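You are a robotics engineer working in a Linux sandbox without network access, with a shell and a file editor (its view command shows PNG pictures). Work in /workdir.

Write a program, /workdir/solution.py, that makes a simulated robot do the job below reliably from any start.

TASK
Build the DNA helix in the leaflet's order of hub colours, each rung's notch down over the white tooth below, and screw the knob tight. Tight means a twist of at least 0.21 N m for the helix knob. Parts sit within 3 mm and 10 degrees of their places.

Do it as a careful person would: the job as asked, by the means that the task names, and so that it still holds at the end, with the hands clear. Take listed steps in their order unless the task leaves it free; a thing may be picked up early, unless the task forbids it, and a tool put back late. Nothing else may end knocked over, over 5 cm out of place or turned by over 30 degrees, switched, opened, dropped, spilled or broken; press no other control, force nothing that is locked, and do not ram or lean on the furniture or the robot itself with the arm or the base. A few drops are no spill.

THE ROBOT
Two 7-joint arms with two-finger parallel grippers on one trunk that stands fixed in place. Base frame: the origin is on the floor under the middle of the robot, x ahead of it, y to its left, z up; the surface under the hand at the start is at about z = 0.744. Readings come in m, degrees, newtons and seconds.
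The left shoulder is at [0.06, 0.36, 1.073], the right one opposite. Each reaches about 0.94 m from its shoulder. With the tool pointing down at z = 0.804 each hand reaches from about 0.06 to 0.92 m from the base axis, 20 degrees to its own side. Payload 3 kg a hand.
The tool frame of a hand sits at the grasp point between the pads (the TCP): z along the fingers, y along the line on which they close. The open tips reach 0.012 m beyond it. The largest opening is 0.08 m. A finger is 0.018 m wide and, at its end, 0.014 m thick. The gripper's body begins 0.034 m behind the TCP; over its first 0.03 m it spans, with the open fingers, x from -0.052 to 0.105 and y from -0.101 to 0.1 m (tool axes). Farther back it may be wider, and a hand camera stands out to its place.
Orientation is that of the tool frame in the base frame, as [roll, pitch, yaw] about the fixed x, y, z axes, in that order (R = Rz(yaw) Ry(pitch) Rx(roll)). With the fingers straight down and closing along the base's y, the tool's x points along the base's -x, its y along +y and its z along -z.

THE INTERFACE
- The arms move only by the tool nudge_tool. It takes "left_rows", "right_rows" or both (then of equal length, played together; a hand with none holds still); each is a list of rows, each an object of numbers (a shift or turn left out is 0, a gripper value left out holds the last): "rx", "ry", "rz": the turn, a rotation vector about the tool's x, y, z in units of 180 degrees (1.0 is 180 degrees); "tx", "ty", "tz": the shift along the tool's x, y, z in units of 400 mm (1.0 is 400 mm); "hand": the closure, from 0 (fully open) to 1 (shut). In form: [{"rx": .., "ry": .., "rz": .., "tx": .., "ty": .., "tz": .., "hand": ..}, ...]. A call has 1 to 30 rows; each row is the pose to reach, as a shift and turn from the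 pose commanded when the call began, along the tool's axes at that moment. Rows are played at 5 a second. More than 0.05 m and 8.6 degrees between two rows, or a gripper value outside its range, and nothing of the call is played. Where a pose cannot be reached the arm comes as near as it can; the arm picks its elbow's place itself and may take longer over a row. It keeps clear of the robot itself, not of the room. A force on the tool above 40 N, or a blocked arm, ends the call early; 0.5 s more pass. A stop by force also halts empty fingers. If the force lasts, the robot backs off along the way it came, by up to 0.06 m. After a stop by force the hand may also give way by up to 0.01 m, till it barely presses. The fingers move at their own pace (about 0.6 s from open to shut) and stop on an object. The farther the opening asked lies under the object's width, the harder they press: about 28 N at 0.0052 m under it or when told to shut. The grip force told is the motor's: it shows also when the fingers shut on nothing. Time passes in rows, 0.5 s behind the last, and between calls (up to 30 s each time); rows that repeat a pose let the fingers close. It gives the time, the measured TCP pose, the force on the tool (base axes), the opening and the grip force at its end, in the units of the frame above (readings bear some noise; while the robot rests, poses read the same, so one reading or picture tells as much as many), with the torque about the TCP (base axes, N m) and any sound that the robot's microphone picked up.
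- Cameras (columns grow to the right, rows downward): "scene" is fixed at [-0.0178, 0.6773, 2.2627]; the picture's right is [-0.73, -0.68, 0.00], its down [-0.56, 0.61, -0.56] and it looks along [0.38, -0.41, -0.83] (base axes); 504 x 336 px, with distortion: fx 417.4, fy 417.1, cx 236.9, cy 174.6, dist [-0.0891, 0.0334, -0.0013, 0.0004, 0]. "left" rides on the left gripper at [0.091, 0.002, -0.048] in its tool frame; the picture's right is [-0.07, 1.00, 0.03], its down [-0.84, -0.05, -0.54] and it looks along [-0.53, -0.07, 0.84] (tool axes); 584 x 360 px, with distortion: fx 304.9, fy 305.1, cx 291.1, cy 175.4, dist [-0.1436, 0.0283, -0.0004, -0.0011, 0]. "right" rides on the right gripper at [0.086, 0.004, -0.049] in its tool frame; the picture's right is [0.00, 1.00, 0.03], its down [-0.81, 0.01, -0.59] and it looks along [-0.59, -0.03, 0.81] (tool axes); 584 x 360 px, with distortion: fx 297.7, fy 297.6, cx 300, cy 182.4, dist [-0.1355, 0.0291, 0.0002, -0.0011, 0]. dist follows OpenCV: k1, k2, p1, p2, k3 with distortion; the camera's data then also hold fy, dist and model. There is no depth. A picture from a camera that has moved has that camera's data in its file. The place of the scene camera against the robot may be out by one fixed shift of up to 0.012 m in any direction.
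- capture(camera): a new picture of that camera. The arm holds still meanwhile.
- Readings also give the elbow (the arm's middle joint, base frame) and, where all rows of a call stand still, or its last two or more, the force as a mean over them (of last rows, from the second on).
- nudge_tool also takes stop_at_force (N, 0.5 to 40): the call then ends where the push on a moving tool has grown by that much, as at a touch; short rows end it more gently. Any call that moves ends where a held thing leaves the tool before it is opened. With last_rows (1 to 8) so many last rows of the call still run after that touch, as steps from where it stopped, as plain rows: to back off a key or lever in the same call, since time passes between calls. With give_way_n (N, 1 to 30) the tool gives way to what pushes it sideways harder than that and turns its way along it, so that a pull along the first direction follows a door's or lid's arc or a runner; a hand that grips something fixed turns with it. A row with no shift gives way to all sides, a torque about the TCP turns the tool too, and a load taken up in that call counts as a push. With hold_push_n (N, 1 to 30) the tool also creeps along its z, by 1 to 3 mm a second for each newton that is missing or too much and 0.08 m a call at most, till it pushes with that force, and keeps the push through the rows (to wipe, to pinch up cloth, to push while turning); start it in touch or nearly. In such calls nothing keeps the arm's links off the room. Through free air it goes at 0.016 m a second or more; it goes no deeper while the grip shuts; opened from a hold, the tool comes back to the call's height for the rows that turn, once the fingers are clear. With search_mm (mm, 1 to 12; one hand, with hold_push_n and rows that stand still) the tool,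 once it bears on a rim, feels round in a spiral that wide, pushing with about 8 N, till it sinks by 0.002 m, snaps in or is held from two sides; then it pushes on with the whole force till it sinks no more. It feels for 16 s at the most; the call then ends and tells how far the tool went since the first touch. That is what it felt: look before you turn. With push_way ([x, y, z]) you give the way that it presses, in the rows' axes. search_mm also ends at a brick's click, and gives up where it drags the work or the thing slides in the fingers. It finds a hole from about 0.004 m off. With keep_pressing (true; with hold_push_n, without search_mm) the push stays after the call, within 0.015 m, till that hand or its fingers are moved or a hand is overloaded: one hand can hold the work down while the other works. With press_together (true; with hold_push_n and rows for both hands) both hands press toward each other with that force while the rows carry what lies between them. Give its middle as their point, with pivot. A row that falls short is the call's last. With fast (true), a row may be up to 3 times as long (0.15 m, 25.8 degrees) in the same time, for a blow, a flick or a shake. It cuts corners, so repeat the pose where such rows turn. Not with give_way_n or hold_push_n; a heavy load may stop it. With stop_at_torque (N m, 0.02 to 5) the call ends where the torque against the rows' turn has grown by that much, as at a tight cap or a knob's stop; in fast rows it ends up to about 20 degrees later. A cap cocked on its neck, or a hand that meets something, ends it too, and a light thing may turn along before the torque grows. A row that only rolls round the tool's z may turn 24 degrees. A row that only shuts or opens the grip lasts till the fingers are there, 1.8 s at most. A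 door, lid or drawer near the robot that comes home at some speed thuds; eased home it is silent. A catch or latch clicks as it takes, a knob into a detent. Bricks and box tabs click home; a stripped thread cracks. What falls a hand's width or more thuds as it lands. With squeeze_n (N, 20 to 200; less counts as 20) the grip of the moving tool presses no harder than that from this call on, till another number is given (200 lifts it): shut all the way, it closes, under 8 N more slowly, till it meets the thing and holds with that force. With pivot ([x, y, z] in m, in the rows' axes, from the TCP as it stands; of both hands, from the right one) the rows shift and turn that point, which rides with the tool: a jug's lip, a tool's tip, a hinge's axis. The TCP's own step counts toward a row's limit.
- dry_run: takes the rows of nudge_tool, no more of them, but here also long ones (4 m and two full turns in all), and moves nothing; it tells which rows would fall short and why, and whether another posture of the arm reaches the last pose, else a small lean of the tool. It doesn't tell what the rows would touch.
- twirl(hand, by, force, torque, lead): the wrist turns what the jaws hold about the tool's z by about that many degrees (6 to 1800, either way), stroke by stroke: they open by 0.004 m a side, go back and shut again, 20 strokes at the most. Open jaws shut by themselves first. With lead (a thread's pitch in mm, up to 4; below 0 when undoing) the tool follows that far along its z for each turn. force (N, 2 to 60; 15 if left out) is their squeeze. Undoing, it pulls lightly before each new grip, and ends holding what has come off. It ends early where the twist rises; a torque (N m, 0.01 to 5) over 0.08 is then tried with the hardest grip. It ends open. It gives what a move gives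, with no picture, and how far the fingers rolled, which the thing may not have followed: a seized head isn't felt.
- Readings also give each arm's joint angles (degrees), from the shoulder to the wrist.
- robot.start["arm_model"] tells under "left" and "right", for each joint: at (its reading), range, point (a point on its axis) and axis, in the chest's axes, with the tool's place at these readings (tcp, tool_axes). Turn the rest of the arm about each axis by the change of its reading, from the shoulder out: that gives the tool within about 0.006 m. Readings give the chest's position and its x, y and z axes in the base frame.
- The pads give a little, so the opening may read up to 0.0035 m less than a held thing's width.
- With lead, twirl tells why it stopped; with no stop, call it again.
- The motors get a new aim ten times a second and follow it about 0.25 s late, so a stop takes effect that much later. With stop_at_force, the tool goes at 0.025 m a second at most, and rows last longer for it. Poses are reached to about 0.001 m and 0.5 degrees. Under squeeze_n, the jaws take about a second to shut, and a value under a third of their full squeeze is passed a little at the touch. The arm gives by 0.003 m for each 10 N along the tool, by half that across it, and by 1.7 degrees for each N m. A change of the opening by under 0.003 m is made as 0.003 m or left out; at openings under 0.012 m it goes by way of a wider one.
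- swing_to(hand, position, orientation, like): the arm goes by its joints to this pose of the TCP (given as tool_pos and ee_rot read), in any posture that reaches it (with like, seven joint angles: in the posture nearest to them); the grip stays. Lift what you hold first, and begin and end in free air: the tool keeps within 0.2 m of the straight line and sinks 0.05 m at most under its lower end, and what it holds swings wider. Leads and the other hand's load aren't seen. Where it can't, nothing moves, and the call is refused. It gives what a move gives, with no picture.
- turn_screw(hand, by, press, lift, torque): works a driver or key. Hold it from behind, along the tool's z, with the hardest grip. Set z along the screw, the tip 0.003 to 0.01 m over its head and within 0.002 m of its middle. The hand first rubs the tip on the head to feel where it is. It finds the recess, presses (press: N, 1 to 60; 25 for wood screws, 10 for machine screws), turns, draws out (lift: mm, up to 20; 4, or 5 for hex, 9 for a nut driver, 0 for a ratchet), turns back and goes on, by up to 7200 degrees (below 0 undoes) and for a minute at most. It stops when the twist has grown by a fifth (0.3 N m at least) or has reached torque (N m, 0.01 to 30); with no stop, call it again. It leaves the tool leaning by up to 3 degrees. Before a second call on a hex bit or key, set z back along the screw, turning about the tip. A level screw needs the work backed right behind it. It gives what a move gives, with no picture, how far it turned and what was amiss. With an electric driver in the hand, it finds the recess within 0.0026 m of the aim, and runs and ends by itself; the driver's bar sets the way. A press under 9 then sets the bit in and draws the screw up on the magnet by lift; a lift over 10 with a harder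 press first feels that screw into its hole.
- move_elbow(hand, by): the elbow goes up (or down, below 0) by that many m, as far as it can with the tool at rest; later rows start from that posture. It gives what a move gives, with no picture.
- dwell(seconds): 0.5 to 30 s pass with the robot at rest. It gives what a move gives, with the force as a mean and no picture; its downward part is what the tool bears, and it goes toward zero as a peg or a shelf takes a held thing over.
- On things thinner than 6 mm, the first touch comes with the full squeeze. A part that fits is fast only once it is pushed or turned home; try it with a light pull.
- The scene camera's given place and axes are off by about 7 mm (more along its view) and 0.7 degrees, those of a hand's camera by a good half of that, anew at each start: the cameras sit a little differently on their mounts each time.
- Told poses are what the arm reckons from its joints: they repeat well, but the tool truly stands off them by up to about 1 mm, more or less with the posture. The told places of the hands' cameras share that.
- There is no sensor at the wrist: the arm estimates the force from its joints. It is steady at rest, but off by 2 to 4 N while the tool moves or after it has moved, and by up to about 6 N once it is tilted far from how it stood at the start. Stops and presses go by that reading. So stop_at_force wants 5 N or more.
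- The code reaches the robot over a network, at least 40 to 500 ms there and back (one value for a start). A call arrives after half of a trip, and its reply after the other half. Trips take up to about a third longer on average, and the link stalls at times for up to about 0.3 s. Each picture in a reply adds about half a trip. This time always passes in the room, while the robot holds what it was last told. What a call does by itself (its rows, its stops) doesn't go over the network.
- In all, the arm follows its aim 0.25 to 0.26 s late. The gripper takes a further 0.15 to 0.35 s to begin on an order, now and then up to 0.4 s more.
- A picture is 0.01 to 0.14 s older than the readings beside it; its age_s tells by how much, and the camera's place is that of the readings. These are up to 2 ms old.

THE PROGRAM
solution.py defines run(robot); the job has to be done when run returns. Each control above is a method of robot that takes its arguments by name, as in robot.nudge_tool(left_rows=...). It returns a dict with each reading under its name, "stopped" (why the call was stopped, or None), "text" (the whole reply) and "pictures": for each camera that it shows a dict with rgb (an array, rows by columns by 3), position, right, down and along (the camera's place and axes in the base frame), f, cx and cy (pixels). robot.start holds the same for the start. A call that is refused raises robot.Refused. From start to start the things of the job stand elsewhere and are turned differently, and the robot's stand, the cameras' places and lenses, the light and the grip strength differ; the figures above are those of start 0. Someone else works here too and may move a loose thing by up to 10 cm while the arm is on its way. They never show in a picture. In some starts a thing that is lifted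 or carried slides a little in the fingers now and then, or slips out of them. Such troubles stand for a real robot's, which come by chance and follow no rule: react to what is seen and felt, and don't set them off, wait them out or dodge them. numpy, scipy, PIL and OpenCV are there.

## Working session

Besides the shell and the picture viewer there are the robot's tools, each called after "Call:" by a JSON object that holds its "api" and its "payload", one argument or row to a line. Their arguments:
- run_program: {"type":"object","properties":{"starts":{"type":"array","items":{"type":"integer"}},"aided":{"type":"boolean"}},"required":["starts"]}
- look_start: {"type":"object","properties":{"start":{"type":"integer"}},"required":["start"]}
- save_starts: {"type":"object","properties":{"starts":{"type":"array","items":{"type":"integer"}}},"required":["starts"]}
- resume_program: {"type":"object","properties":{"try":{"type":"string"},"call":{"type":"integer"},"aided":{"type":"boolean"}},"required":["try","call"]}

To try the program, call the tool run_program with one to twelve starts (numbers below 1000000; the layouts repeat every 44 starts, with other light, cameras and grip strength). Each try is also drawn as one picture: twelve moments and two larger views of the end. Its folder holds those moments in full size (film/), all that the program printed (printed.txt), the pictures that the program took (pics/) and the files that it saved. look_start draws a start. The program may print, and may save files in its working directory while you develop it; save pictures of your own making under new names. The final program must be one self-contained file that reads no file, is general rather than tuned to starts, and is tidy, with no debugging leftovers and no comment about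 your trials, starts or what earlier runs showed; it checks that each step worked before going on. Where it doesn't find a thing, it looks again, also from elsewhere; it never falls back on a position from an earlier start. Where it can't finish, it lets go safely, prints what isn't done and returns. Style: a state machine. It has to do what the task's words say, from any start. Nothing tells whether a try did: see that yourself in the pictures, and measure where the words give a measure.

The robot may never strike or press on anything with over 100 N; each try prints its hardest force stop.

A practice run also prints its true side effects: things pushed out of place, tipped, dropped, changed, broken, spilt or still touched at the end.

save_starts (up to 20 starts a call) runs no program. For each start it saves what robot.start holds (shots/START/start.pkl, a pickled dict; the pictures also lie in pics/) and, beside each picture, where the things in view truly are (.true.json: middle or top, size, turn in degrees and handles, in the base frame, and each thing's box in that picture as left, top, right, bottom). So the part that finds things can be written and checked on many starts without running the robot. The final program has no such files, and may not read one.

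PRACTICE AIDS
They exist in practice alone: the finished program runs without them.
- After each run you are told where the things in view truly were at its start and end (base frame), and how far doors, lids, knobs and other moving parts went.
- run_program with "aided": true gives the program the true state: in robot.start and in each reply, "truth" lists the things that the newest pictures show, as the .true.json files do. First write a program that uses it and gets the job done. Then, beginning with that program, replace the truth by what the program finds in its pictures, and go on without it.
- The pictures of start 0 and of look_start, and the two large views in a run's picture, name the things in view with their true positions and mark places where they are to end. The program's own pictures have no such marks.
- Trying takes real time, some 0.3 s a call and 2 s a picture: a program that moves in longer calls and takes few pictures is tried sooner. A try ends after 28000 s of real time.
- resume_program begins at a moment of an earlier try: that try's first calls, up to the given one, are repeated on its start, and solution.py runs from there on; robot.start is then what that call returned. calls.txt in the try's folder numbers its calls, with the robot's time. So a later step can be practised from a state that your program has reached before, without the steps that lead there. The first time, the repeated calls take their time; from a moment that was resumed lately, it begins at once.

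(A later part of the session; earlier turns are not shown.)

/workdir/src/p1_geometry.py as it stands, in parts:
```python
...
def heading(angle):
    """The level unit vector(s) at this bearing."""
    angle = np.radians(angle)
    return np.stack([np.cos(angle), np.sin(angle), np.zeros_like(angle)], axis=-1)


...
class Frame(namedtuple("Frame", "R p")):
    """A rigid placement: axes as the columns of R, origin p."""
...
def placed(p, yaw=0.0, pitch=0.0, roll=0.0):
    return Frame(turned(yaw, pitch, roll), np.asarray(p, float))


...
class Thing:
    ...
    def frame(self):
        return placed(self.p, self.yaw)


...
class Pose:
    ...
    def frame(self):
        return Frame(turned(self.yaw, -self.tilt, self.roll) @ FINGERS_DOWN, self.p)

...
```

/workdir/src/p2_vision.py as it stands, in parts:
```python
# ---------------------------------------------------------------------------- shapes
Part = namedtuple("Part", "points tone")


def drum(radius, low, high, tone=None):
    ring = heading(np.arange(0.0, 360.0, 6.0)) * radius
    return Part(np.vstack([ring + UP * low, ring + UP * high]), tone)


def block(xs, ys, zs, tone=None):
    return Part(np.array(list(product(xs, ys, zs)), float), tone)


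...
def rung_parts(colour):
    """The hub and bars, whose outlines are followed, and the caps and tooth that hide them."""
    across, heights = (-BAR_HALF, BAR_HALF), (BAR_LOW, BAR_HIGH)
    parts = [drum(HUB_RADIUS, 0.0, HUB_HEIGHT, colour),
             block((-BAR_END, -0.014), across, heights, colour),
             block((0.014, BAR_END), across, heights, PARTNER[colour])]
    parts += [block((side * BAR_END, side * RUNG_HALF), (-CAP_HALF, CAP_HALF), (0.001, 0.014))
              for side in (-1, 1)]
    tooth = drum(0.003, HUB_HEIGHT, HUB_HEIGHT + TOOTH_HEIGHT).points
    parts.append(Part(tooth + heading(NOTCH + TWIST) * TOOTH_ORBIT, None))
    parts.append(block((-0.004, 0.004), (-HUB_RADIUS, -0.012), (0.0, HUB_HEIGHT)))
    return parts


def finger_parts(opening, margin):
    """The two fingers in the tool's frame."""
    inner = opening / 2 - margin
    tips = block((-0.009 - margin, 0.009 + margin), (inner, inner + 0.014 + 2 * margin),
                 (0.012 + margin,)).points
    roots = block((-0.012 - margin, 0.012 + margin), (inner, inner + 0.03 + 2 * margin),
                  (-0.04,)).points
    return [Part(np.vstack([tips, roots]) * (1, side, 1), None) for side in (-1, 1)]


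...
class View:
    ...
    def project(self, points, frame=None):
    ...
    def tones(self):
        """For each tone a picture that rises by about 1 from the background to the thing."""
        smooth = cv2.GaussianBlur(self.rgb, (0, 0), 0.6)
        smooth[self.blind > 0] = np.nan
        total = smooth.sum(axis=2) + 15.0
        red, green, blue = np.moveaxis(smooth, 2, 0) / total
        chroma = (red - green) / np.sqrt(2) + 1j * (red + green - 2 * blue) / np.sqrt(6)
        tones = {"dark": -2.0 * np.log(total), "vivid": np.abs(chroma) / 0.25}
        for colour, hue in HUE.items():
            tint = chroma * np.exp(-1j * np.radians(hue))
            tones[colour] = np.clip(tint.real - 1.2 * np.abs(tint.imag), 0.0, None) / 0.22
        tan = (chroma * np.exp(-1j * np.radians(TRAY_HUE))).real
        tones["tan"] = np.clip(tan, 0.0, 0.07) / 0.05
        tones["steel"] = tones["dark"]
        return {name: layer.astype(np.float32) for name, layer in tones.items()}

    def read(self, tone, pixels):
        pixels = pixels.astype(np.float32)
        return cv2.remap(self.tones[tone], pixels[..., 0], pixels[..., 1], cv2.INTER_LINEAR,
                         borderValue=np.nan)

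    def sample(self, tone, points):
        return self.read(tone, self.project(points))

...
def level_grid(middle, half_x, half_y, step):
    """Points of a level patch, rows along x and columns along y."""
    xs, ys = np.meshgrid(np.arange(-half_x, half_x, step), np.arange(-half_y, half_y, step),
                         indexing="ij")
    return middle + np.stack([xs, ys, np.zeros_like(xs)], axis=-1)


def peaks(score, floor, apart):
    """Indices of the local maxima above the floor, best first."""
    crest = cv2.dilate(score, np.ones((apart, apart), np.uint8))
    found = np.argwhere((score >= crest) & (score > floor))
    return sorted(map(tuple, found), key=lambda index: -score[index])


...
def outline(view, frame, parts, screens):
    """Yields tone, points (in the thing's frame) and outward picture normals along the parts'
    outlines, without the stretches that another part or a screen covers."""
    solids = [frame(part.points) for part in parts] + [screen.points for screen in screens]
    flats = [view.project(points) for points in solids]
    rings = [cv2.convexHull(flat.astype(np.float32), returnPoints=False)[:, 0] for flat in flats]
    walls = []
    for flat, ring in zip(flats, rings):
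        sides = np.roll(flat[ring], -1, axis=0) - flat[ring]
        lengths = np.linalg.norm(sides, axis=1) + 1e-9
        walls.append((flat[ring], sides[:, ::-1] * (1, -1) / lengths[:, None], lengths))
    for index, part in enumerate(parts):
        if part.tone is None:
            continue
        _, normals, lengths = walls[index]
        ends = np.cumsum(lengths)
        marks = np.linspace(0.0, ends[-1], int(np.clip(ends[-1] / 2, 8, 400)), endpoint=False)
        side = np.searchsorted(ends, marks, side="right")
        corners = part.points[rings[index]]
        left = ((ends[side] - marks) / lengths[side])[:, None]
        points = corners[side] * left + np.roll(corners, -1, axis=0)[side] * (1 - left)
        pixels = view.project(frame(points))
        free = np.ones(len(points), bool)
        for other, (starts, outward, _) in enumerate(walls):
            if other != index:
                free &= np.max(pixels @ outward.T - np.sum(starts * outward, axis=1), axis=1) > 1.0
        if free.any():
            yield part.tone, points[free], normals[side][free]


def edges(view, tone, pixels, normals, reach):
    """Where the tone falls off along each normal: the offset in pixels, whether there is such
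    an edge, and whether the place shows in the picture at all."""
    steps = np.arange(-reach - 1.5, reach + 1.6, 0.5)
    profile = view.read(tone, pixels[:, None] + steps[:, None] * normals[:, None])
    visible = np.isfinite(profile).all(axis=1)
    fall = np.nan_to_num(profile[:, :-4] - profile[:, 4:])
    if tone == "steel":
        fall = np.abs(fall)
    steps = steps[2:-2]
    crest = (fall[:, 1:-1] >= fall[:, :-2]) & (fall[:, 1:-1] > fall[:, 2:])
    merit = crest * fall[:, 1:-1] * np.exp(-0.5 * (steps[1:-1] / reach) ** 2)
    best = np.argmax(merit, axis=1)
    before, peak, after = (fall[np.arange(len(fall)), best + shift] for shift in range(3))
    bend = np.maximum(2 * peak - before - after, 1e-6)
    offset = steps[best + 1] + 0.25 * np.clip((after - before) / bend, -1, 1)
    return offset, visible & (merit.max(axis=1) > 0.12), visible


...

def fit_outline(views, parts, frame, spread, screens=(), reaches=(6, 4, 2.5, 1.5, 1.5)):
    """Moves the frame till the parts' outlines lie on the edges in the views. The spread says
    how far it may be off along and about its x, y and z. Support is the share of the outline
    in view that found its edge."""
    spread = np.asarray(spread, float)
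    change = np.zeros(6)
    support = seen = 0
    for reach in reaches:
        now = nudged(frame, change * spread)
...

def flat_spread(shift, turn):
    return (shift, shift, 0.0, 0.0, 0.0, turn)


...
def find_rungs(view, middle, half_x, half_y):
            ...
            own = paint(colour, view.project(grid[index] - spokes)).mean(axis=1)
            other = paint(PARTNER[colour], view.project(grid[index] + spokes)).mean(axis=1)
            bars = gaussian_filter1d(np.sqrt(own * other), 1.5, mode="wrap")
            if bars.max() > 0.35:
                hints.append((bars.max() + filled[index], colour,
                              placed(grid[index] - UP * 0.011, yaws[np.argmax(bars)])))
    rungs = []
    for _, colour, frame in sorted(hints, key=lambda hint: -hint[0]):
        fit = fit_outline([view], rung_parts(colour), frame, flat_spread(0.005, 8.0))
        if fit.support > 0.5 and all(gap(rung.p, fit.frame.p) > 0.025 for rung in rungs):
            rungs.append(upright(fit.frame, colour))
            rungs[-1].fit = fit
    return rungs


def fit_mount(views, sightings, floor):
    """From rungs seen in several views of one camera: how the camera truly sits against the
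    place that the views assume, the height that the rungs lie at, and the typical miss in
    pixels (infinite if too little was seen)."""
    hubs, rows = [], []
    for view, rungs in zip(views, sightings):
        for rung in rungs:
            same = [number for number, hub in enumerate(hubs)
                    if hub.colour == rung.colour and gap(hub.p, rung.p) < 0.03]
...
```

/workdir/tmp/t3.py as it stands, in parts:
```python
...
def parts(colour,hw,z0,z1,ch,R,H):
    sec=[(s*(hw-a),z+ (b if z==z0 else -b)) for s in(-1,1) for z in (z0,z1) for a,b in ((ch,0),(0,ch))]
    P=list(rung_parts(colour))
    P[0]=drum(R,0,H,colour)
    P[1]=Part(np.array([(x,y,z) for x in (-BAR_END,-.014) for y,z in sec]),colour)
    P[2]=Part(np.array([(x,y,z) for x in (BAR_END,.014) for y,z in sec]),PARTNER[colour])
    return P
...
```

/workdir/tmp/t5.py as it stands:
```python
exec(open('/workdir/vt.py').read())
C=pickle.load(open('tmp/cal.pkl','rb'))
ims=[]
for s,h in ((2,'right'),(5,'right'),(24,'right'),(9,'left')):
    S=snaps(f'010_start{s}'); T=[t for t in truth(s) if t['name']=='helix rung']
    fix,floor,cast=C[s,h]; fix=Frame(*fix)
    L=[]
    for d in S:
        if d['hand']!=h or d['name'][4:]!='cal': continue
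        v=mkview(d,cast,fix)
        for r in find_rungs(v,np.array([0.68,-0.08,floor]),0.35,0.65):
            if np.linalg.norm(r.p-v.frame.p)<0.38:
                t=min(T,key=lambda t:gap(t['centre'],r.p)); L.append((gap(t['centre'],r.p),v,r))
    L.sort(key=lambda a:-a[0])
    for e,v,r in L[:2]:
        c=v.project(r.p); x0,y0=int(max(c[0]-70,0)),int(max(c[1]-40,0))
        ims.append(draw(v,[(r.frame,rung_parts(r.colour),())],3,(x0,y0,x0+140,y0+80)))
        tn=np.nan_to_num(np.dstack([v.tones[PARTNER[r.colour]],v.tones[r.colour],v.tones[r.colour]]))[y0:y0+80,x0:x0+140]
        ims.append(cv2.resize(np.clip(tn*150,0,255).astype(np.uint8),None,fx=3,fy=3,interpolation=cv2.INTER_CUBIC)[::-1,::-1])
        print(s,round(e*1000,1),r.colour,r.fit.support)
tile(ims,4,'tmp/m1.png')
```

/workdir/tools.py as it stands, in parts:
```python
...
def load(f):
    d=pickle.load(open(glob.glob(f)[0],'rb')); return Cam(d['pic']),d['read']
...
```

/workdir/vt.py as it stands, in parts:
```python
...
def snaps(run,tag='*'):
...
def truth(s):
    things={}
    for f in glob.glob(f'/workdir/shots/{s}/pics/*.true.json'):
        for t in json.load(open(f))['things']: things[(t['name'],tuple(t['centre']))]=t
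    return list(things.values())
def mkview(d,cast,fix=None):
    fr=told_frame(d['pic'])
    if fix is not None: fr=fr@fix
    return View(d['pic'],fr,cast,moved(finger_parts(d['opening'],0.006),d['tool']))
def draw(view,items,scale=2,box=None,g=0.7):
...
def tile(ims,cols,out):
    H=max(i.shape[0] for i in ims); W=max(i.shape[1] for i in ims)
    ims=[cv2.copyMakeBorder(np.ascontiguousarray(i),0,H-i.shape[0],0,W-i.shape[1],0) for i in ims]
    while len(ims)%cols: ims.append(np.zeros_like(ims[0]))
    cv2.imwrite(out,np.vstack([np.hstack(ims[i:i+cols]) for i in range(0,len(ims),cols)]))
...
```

View /workdir/tmp/m1.png

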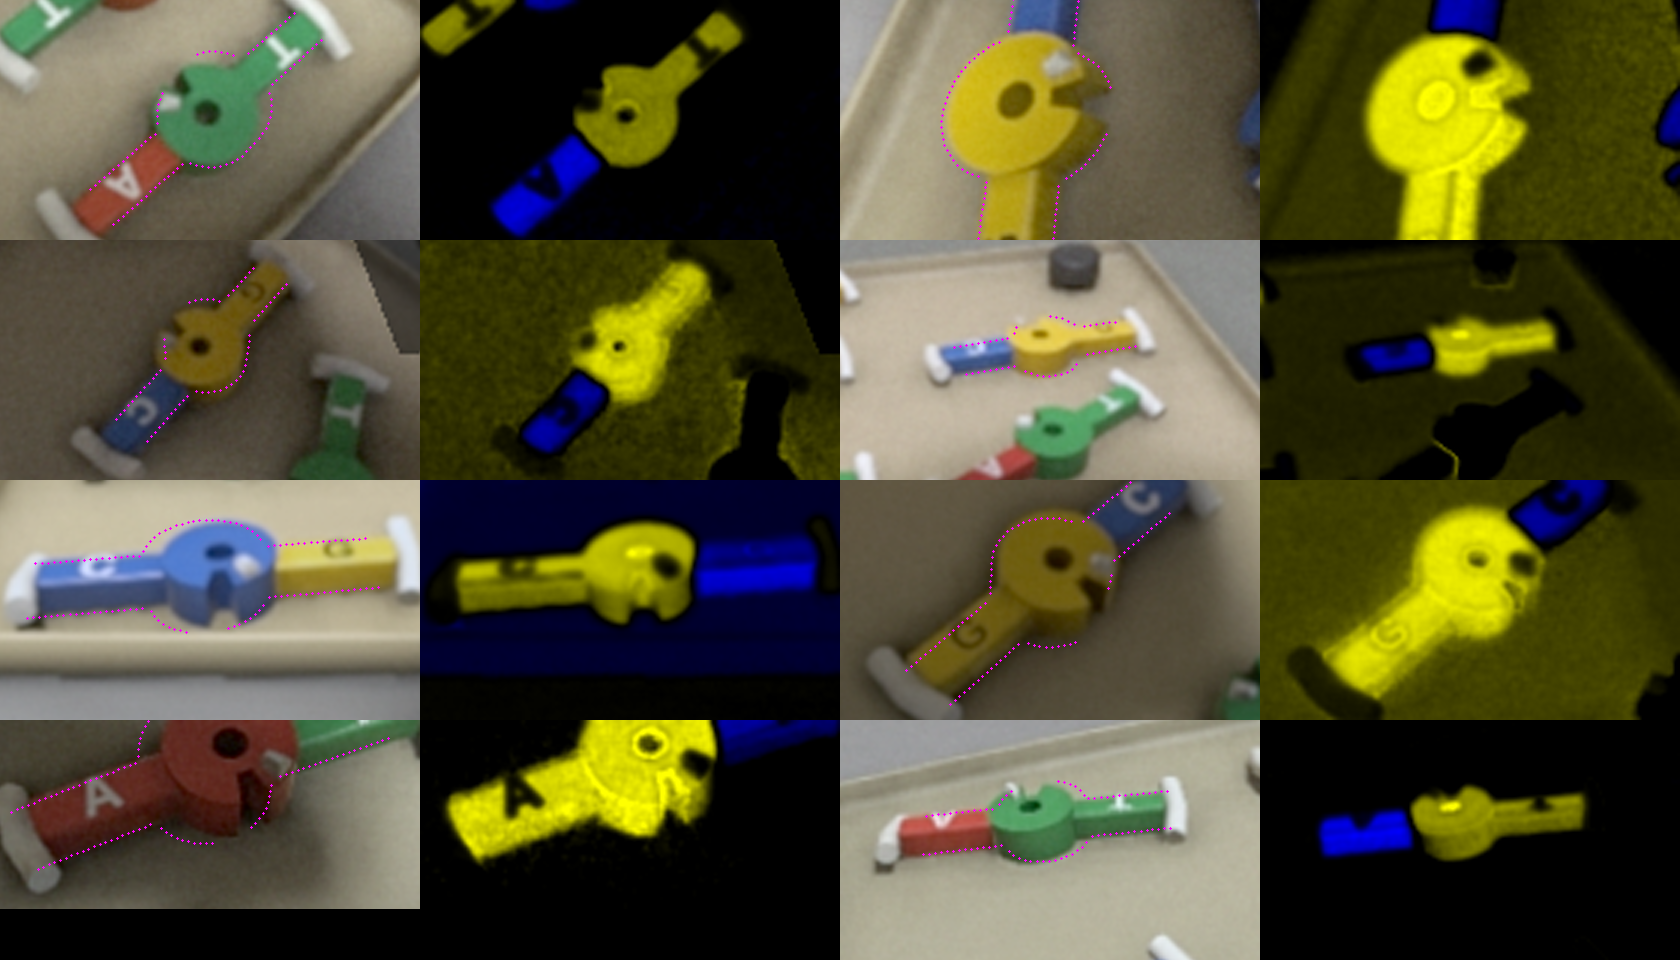

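```bash
cd /workdir && python - <<'EOF'
s=open('/workdir/src/p2_vision.py').read()
s=s.replace('''Part = namedtuple("Part", "points tone")
''','''# A part is convex. Its tone names what marks it out in a picture; without one it only hides.
Part = namedtuple("Part", "points tone")
''')
s=s.replace('''    """The hub and bars, whose outlines are followed, and the caps and tooth that hide them."""
''','')
s=s.replace('''    parts = [drum(HUB_RADIUS, 0.0, HUB_HEIGHT, colour),
''','''    parts = [drum(HUB_RADIUS, 0.0, HUB_HEIGHT, colour),
             drum(HUB_RADIUS, HUB_HEIGHT, HUB_HEIGHT, "any"),
             drum(HOLE_RADIUS, HUB_HEIGHT, HUB_HEIGHT, "dark"),
''')
s=s.replace('''        tones["steel"] = tones["dark"]
''','''        tones["any"] = np.dstack([tones["dark"], 4 * chroma.real, 4 * chroma.imag])
''')
s=s.replace('''    outlines, without the stretches that another part or a screen covers."""
    solids = [frame(part.points) for part in parts] + [screen.points for screen in screens]
''','''    outlines, without the stretches that another part or a screen covers. A flat part is a
    marking on top: it covers nothing, and the outlined parts do not cover it."""
    solids = [frame(part.points) for part in parts] + [screen.points for screen in screens]
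    marking = [np.ptp(part.points[:, 2]) == 0 for part in parts] + [False] * len(screens)
    plain = [part.tone is None for part in parts] + [True] * len(screens)
''')
s=s.replace('''            if other != index:
''','''            if plain[other] or not (other == index or marking[other] or marking[index]):
''')
s=s.replace('''    visible = np.isfinite(profile).all(axis=1)
    fall = np.nan_to_num(profile[:, :-4] - profile[:, 4:])
    if tone == "steel":
        fall = np.abs(fall)
''','''    fall = profile[:, :-4] - profile[:, 4:]
    if tone == "any":
        fall = np.linalg.norm(fall, axis=2)
    visible = np.isfinite(fall).all(axis=1)
    fall = np.nan_to_num(fall)
''')
s=s.replace('''def flat_spread(''','''def fit_rung(view, colour, frame, spread, screens=()):
    """The bars pin a rung down except along their length, so several places are tried."""
    fits = [fit_outline([view], rung_parts(colour), frame @ placed((slide, 0.0, 0.0)), spread,
                        screens) for slide in (0.0, 0.005, -0.005)]
    return max(fits, key=lambda fit: fit.support)


def flat_spread(''')
s=s.replace("fit = fit_outline([view], rung_parts(colour), frame, flat_spread(0.005, 8.0))","fit = fit_rung(view, colour, frame @ placed((0.003, 0.0, 0.0)), flat_spread(0.005, 8.0))")
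s=s.replace("reaches=(6, 4, 2.5, 1.5, 1.5)","reaches=(5, 3, 2, 1.5, 1.5)")
open('/workdir/src/p2_vision.py','w').write(s)
EOF
python tmp/t4.py; python tmp/t5.py
```

```text
1 left [5, 5, 5, 4, 3, 3, 4] miss 0.21 dz -1.6 fix [-1.2 -1.5 -3.6] med [-0.51  0.57 -0.03  0.79] sd [0.22 0.37 0.51 0.08] 7.3s
1 right [5, 5, 4, 4, 4, 3, 4] miss 0.19 dz -0.6 fix [ 0.8  0.7 -0.5] med [ 0.24 -0.59 -0.42  0.76] sd [0.22 0.38 0.67 0.05] 6.1s
2 left [4, 3, 4, 4, 2, 2, 2] miss 0.13 dz -0.0 fix [-1.9  0.3 -4.1] med [ 0.21  0.37 -0.04  0.74] sd [0.28 0.29 0.75 0.06] 5.1s
2 right [5, 5, 4, 5, 4, 3, 4] miss 0.22 dz -1.4 fix [-2.8 -3.4 -3. ] med [-0.5   0.33  0.66  0.7 ] sd [0.43 0.4  0.87 0.09] 6.7s
4 left [5, 4, 5, 4, 3, 2, 4] miss 0.15 dz -0.1 fix [-0.1 -0.1 -6.1] med [-0.17  0.21 -0.1   0.74] sd [0.37 0.36 1.4  0.06] 12.9s
4 right [5, 5, 3, 4, 4, 3, 4] miss 0.22 dz 0.0 fix [ 4.3 -2.4 11.2] med [ 0.3   0.   -0.71  0.77] sd [0.41 0.38 0.71 0.07] 5.9s
5 left [5, 5, 5, 5, 3, 3, 5] miss 0.14 dz 0.2 fix [-2.5 -1.4 -3.5] med [ 0.33 -0.54 -0.28  0.75] sd [0.35 0.27 0.93 0.07] 6.9s
5 right [5, 5, 5, 5, 3, 3, 4] miss 0.21 dz 0.2 fix [-0.3  3.4  0.6] med [ 0.75  0.21 -0.62  0.73] sd [0.68 0.38 1.45 0.08] 6.4s
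9 left [5, 4, 4, 5, 4, 4, 4] miss 0.18 dz -1.9 fix [-1.4  2.2  0.8] med [-0.34  0.33  0.46  0.81] sd [0.3  0.37 0.79 0.06] 7.1s
9 right [5, 5, 4, 5, 3, 4, 5] miss 0.19 dz -1.7 fix [-1.4  1.9  2.3] med [-0.62  0.67  0.24  0.69] sd [0.6  0.42 1.3  0.07] 6.9s
24 left [4, 2, 5, 4, 4, 3, 4] miss 0.14 dz -0.5 fix [-0.1  1.4 -3.4] med [ 0.51  0.41 -0.74  0.75] sd [0.36 0.2  0.41 0.06] 6.2s
24 right [5, 4, 3, 4, 2, 3, 3] miss 0.12 dz -0.5 fix [ 0.1  2.6 -0.5] med [ 0.39 -0.09 -0.01  0.69] sd [0.41 0.36 0.61 0.07] 5.7s
2 2.4 yellow 0.8693693693693694
2 2.1 blue 0.6216216216216216
5 3.1 yellow 0.825
5 2.2 yellow 0.6160714285714286
24 2.6 yellow 0.6948051948051948
24 2.4 yellow 0.8235294117647058
9 2.2 red 0.7539267015706806
9 1.5 red 0.8244274809160306
```

View /workdir/tmp/m1.png

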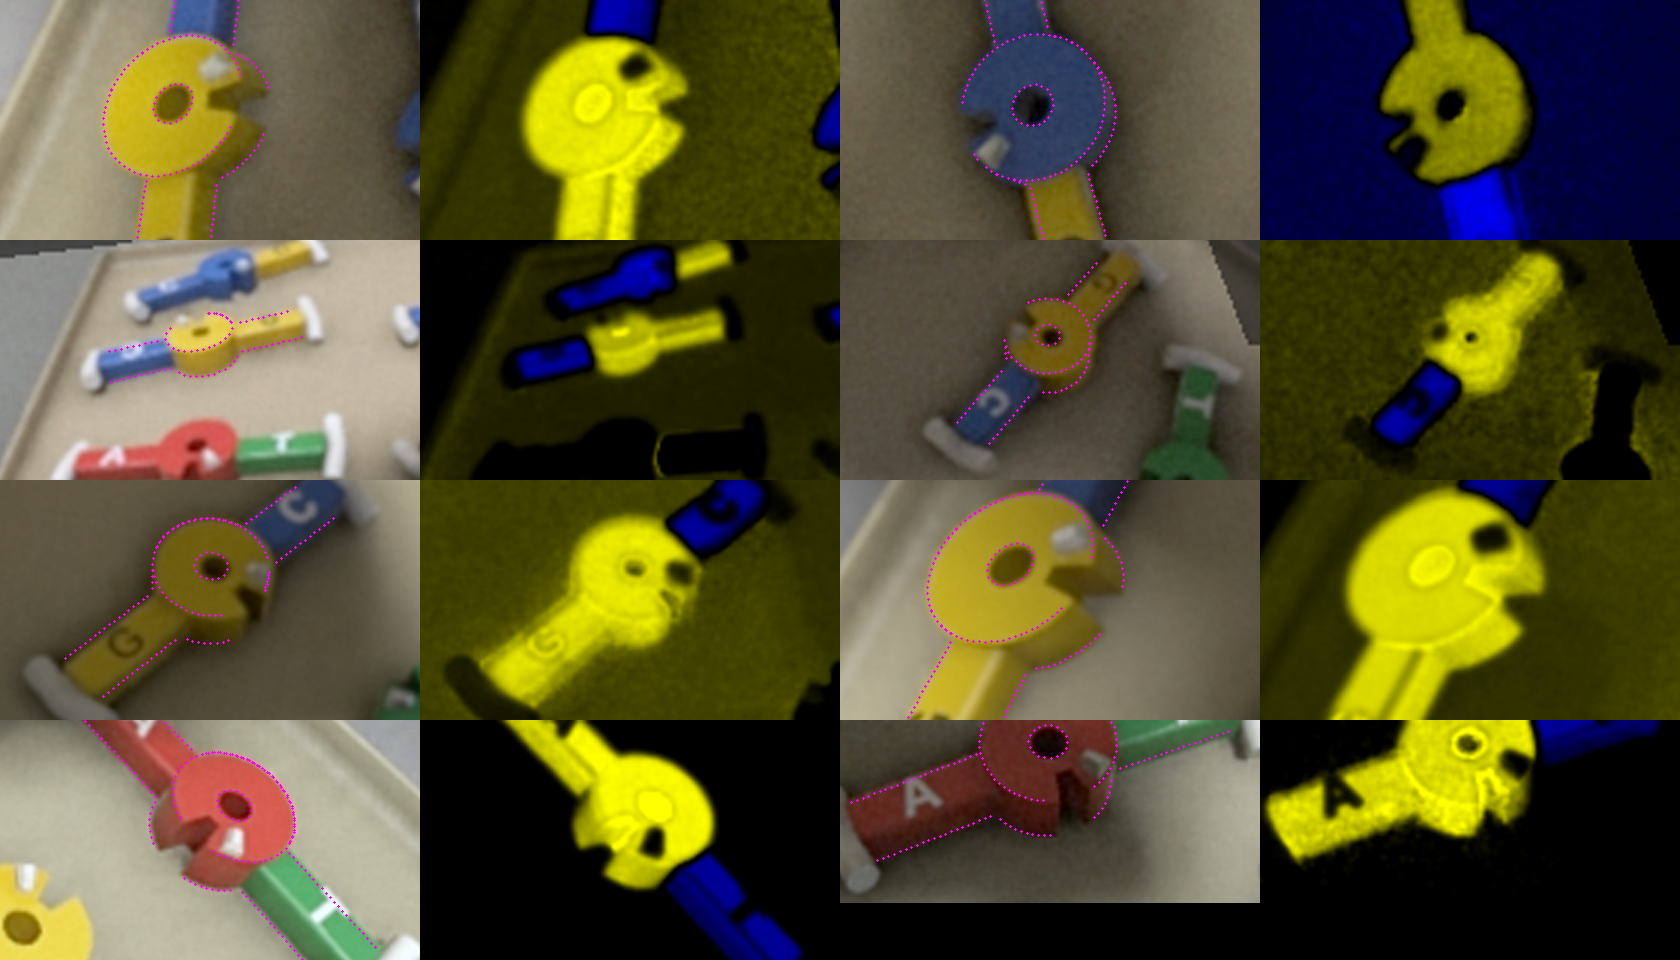

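```bash
cd /workdir && python - <<'EOF'
s=open('/workdir/src/p2_vision.py').read()
s=s.replace('''def finger_parts(''','''BASE_PARTS = [drum(BASE_RADIUS, 0.0, BASE_HEIGHT, "dark")]
ROD_PARTS = [drum(ROD_RADIUS, COLLAR_TOP, ROD_TOP, "any")]
KNOB_PARTS = [drum(KNOB_RADIUS, KNOB_STEM, KNOB_HEIGHT, "dark")]
TRAY_PARTS = [block((-TRAY_HALF[0], TRAY_HALF[0]), (-TRAY_HALF[1], TRAY_HALF[1]),
                    (0.0, TRAY_RIM), "tan")]


def finger_parts(''')
s=s.replace('''def fit_mount(''','''def find_discs(view, middle, half_x, half_y, parts):
    """Fits of a black round thing standing at the middle's height, the likeliest first."""
    radius, top = parts[0].points[:, 0].max(), parts[0].points[:, 2].max()
    step = min(radius / 12, 0.003)
    grid = level_grid(middle + UP * 0.75 * top, half_x, half_y, step)
    dark = view.sample("dark", grid)
    around = heading(np.arange(0.0, 360.0, 10.0))[:, :2]

    def shifted(shift):
        matrix = np.float32([[1, 0, -shift[1] / step], [0, 1, -shift[0] / step]])
        return cv2.warpAffine(dark, matrix, dark.shape[::-1], borderValue=np.nan)

    rims = [shifted(way * (radius - 0.004)) - shifted(way * (radius + 0.005)) for way in around]
    score = np.mean(np.clip(np.nan_to_num(rims), -0.5, 0.6), axis=0)
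    fits = []
    for index in peaks(score, 0.25, 9)[:12]:
        fit = fit_outline([view], parts, placed(grid[index] - UP * 0.75 * top),
                          flat_spread(0.005, 0.0))
        face = fit.frame.p + UP * top + heading(np.arange(0.0, 360.0, 20.0))[None] * 0.6 * radius
        if fit.support > 0.5 and np.nanmedian(view.sample("vivid", face)) < 0.45:
            fits.append(fit)
    return sorted(fits, key=lambda fit: -fit.support)


def fit_mount(''')
open('/workdir/src/p2_vision.py','w').write(s)
EOF
cat > tmp/t6.py <<'EOF'
exec(open('/workdir/vt.py').read())
C=pickle.load(open('tmp/cal.pkl','rb'))
ims=[];ims2=[]
for s in (1,2,4,5,9,24):
    S=snaps(f'010_start{s}'); T={t['name']:t for t in truth(s)}
    st=T['helix stand']; kn=T['helix knob']
    for d in S:
        tag=d['name'][4:]; h=d['hand']
        if tag not in ('survey','stand','collar','knob','ahead'): continue
        fix,floor,cast=C[s,h]; v=mkview(d,cast,Frame(*fix)); z=st['foot_top_z'][0]
        t0=time.time(); A=find_discs(v,np.array([0.68,-0.08,floor-.004]),0.35,0.65,BASE_PARTS); B=find_discs(v,np.array([0.68,-0.08,floor]),0.35,0.65,KNOB_PARTS)
        print(s,h[0],tag,'stand',[f"{gap(f.frame.p,st['centre'])*1000:.0f}/{f.support:.2f}" for f in A],'knob',[f"{gap(f.frame.p,kn['centre'])*1000:.0f}/{f.support:.2f}" for f in B],f'{time.time()-t0:.1f}')
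        if tag=='collar':
            fr=placed([*st['centre'][:2],z],st['yaw']); f=fit_outline([v],BASE_PARTS+ROD_PARTS,fr,flat_spread(.003,0))
            c=v.project(fr.p); x0,y0=int(max(c[0]-110,0)),int(max(c[1]-90,0))
            ims.append(draw(v,[(f.frame,BASE_PARTS+ROD_PARTS,())],2.5,(x0,y0,x0+220,y0+170),0.5))
        if tag=='knob':
            fr=placed([*kn['centre'][:2],kn['foot_top_z'][0]]); f=fit_outline([v],KNOB_PARTS,fr,flat_spread(.003,0))
            c=v.project(fr.p); x0,y0=int(max(c[0]-55,0)),int(max(c[1]-35,0))
            ims2.append(draw(v,[(f.frame,KNOB_PARTS,())],5,(x0,y0,x0+110,y0+85),0.5))
tile(ims[:6]+ims2,3,'tmp/m1.png')
EOF
python tmp/t6.py
```

```text
1 l survey stand ['2/0.65'] knob ['5/0.66'] 0.4
1 l ahead stand ['2/0.75'] knob [] 0.3
1 r survey stand ['2/0.93'] knob ['1/0.54', '2/0.51', '2/0.51', '2/0.51', '1/0.51', '1/0.51', '1/0.51', '1/0.51'] 0.3
1 r ahead stand ['1/0.76'] knob ['2/0.79'] 0.3
1 r stand stand ['0/0.82'] knob [] 0.3
1 r stand stand ['1/0.68'] knob ['3/0.62'] 0.3
1 r collar stand ['2/0.63'] knob [] 0.3
1 r knob stand [] knob ['2/0.58'] 0.4
2 l survey stand ['2/0.66', '2/0.65'] knob ['6/0.68', '565/0.63', '87/0.60', '389/0.52'] 0.3
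2 l ahead stand ['1/0.98', '1/0.98'] knob [] 0.3
2 l stand stand ['0/0.89'] knob [] 0.3
2 l stand stand ['1/0.89'] knob ['4/0.78'] 0.3
2 l collar stand ['0/0.87'] knob [] 0.3
2 r survey stand ['4/0.97', '4/0.97'] knob [] 0.3
2 r ahead stand ['2/0.77'] knob ['5/0.56'] 0.3
2 r stand stand ['1/0.58'] knob [] 0.3
2 r stand stand ['1/0.69'] knob [] 0.3
2 r collar stand [] knob [] 0.3
2 r knob stand [] knob ['4/0.60'] 0.3
4 l survey stand ['0/0.79'] knob ['4/0.70'] 0.3
4 l ahead stand ['1/0.73'] knob ['3/0.75', '270/0.52'] 0.3
4 l stand stand ['0/0.64'] knob ['3/0.70', '264/0.58'] 0.4
4 l stand stand ['2/0.84'] knob [] 0.3
4 l collar stand ['2/0.86'] knob [] 0.3
4 r survey stand ['2/0.60'] knob ['3/0.54'] 0.3
4 r ahead stand ['3/0.68'] knob ['4/0.58'] 0.3
4 r stand stand ['1/0.61'] knob [] 0.4
4 r stand stand ['1/0.57'] knob ['6/0.79', '5/0.78', '274/0.52'] 0.3
4 r collar stand ['1/0.55'] knob [] 0.4
4 r knob stand [] knob ['4/0.56'] 0.3
5 l survey stand ['1/0.67'] knob [] 0.3
5 l ahead stand ['1/0.95'] knob [] 0.3
5 l stand stand ['1/0.82'] knob [] 0.3
5 l stand stand ['1/0.99'] knob ['575/0.51'] 0.3
5 l collar stand [] knob ['563/0.71'] 0.3
5 r survey stand ['3/0.99'] knob [] 0.4
5 r ahead stand ['2/0.96'] knob ['4/0.63', '5/0.59'] 0.3
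5 r stand stand ['0/0.71'] knob [] 0.3
5 r stand stand ['1/0.70'] knob [] 0.3
5 r collar stand [] knob [] 0.3
5 r knob stand [] knob [] 0.3
9 l survey stand ['4/0.58'] knob ['184/0.55'] 0.3
9 l ahead stand ['3/0.65'] knob [] 0.4
9 r survey stand ['2/0.95'] knob [] 0.3
9 r ahead stand ['0/0.62'] knob ['2/0.67', '3/0.67', '4/0.59', '5/0.59'] 0.3
9 r stand stand ['1/0.81'] knob [] 0.3
9 r stand stand ['1/0.78'] knob ['2/0.75'] 0.3
9 r collar stand ['1/0.84'] knob [] 0.3
9 r knob stand [] knob ['3/0.53'] 0.3
24 l survey stand ['2/0.70'] knob [] 0.3
24 l ahead stand ['0/0.96'] knob [] 0.4
24 r survey stand ['1/0.98'] knob ['5/0.58', '5/0.53', '5/0.52'] 0.3
24 r ahead stand ['1/0.97'] knob ['7/0.69'] 0.3
24 r stand stand ['1/0.66'] knob [] 0.3
24 r stand stand ['1/0.80'] knob ['8/0.75'] 0.3
24 r collar stand [] knob [] 0.3
24 r knob stand [] knob [] 0.4
```

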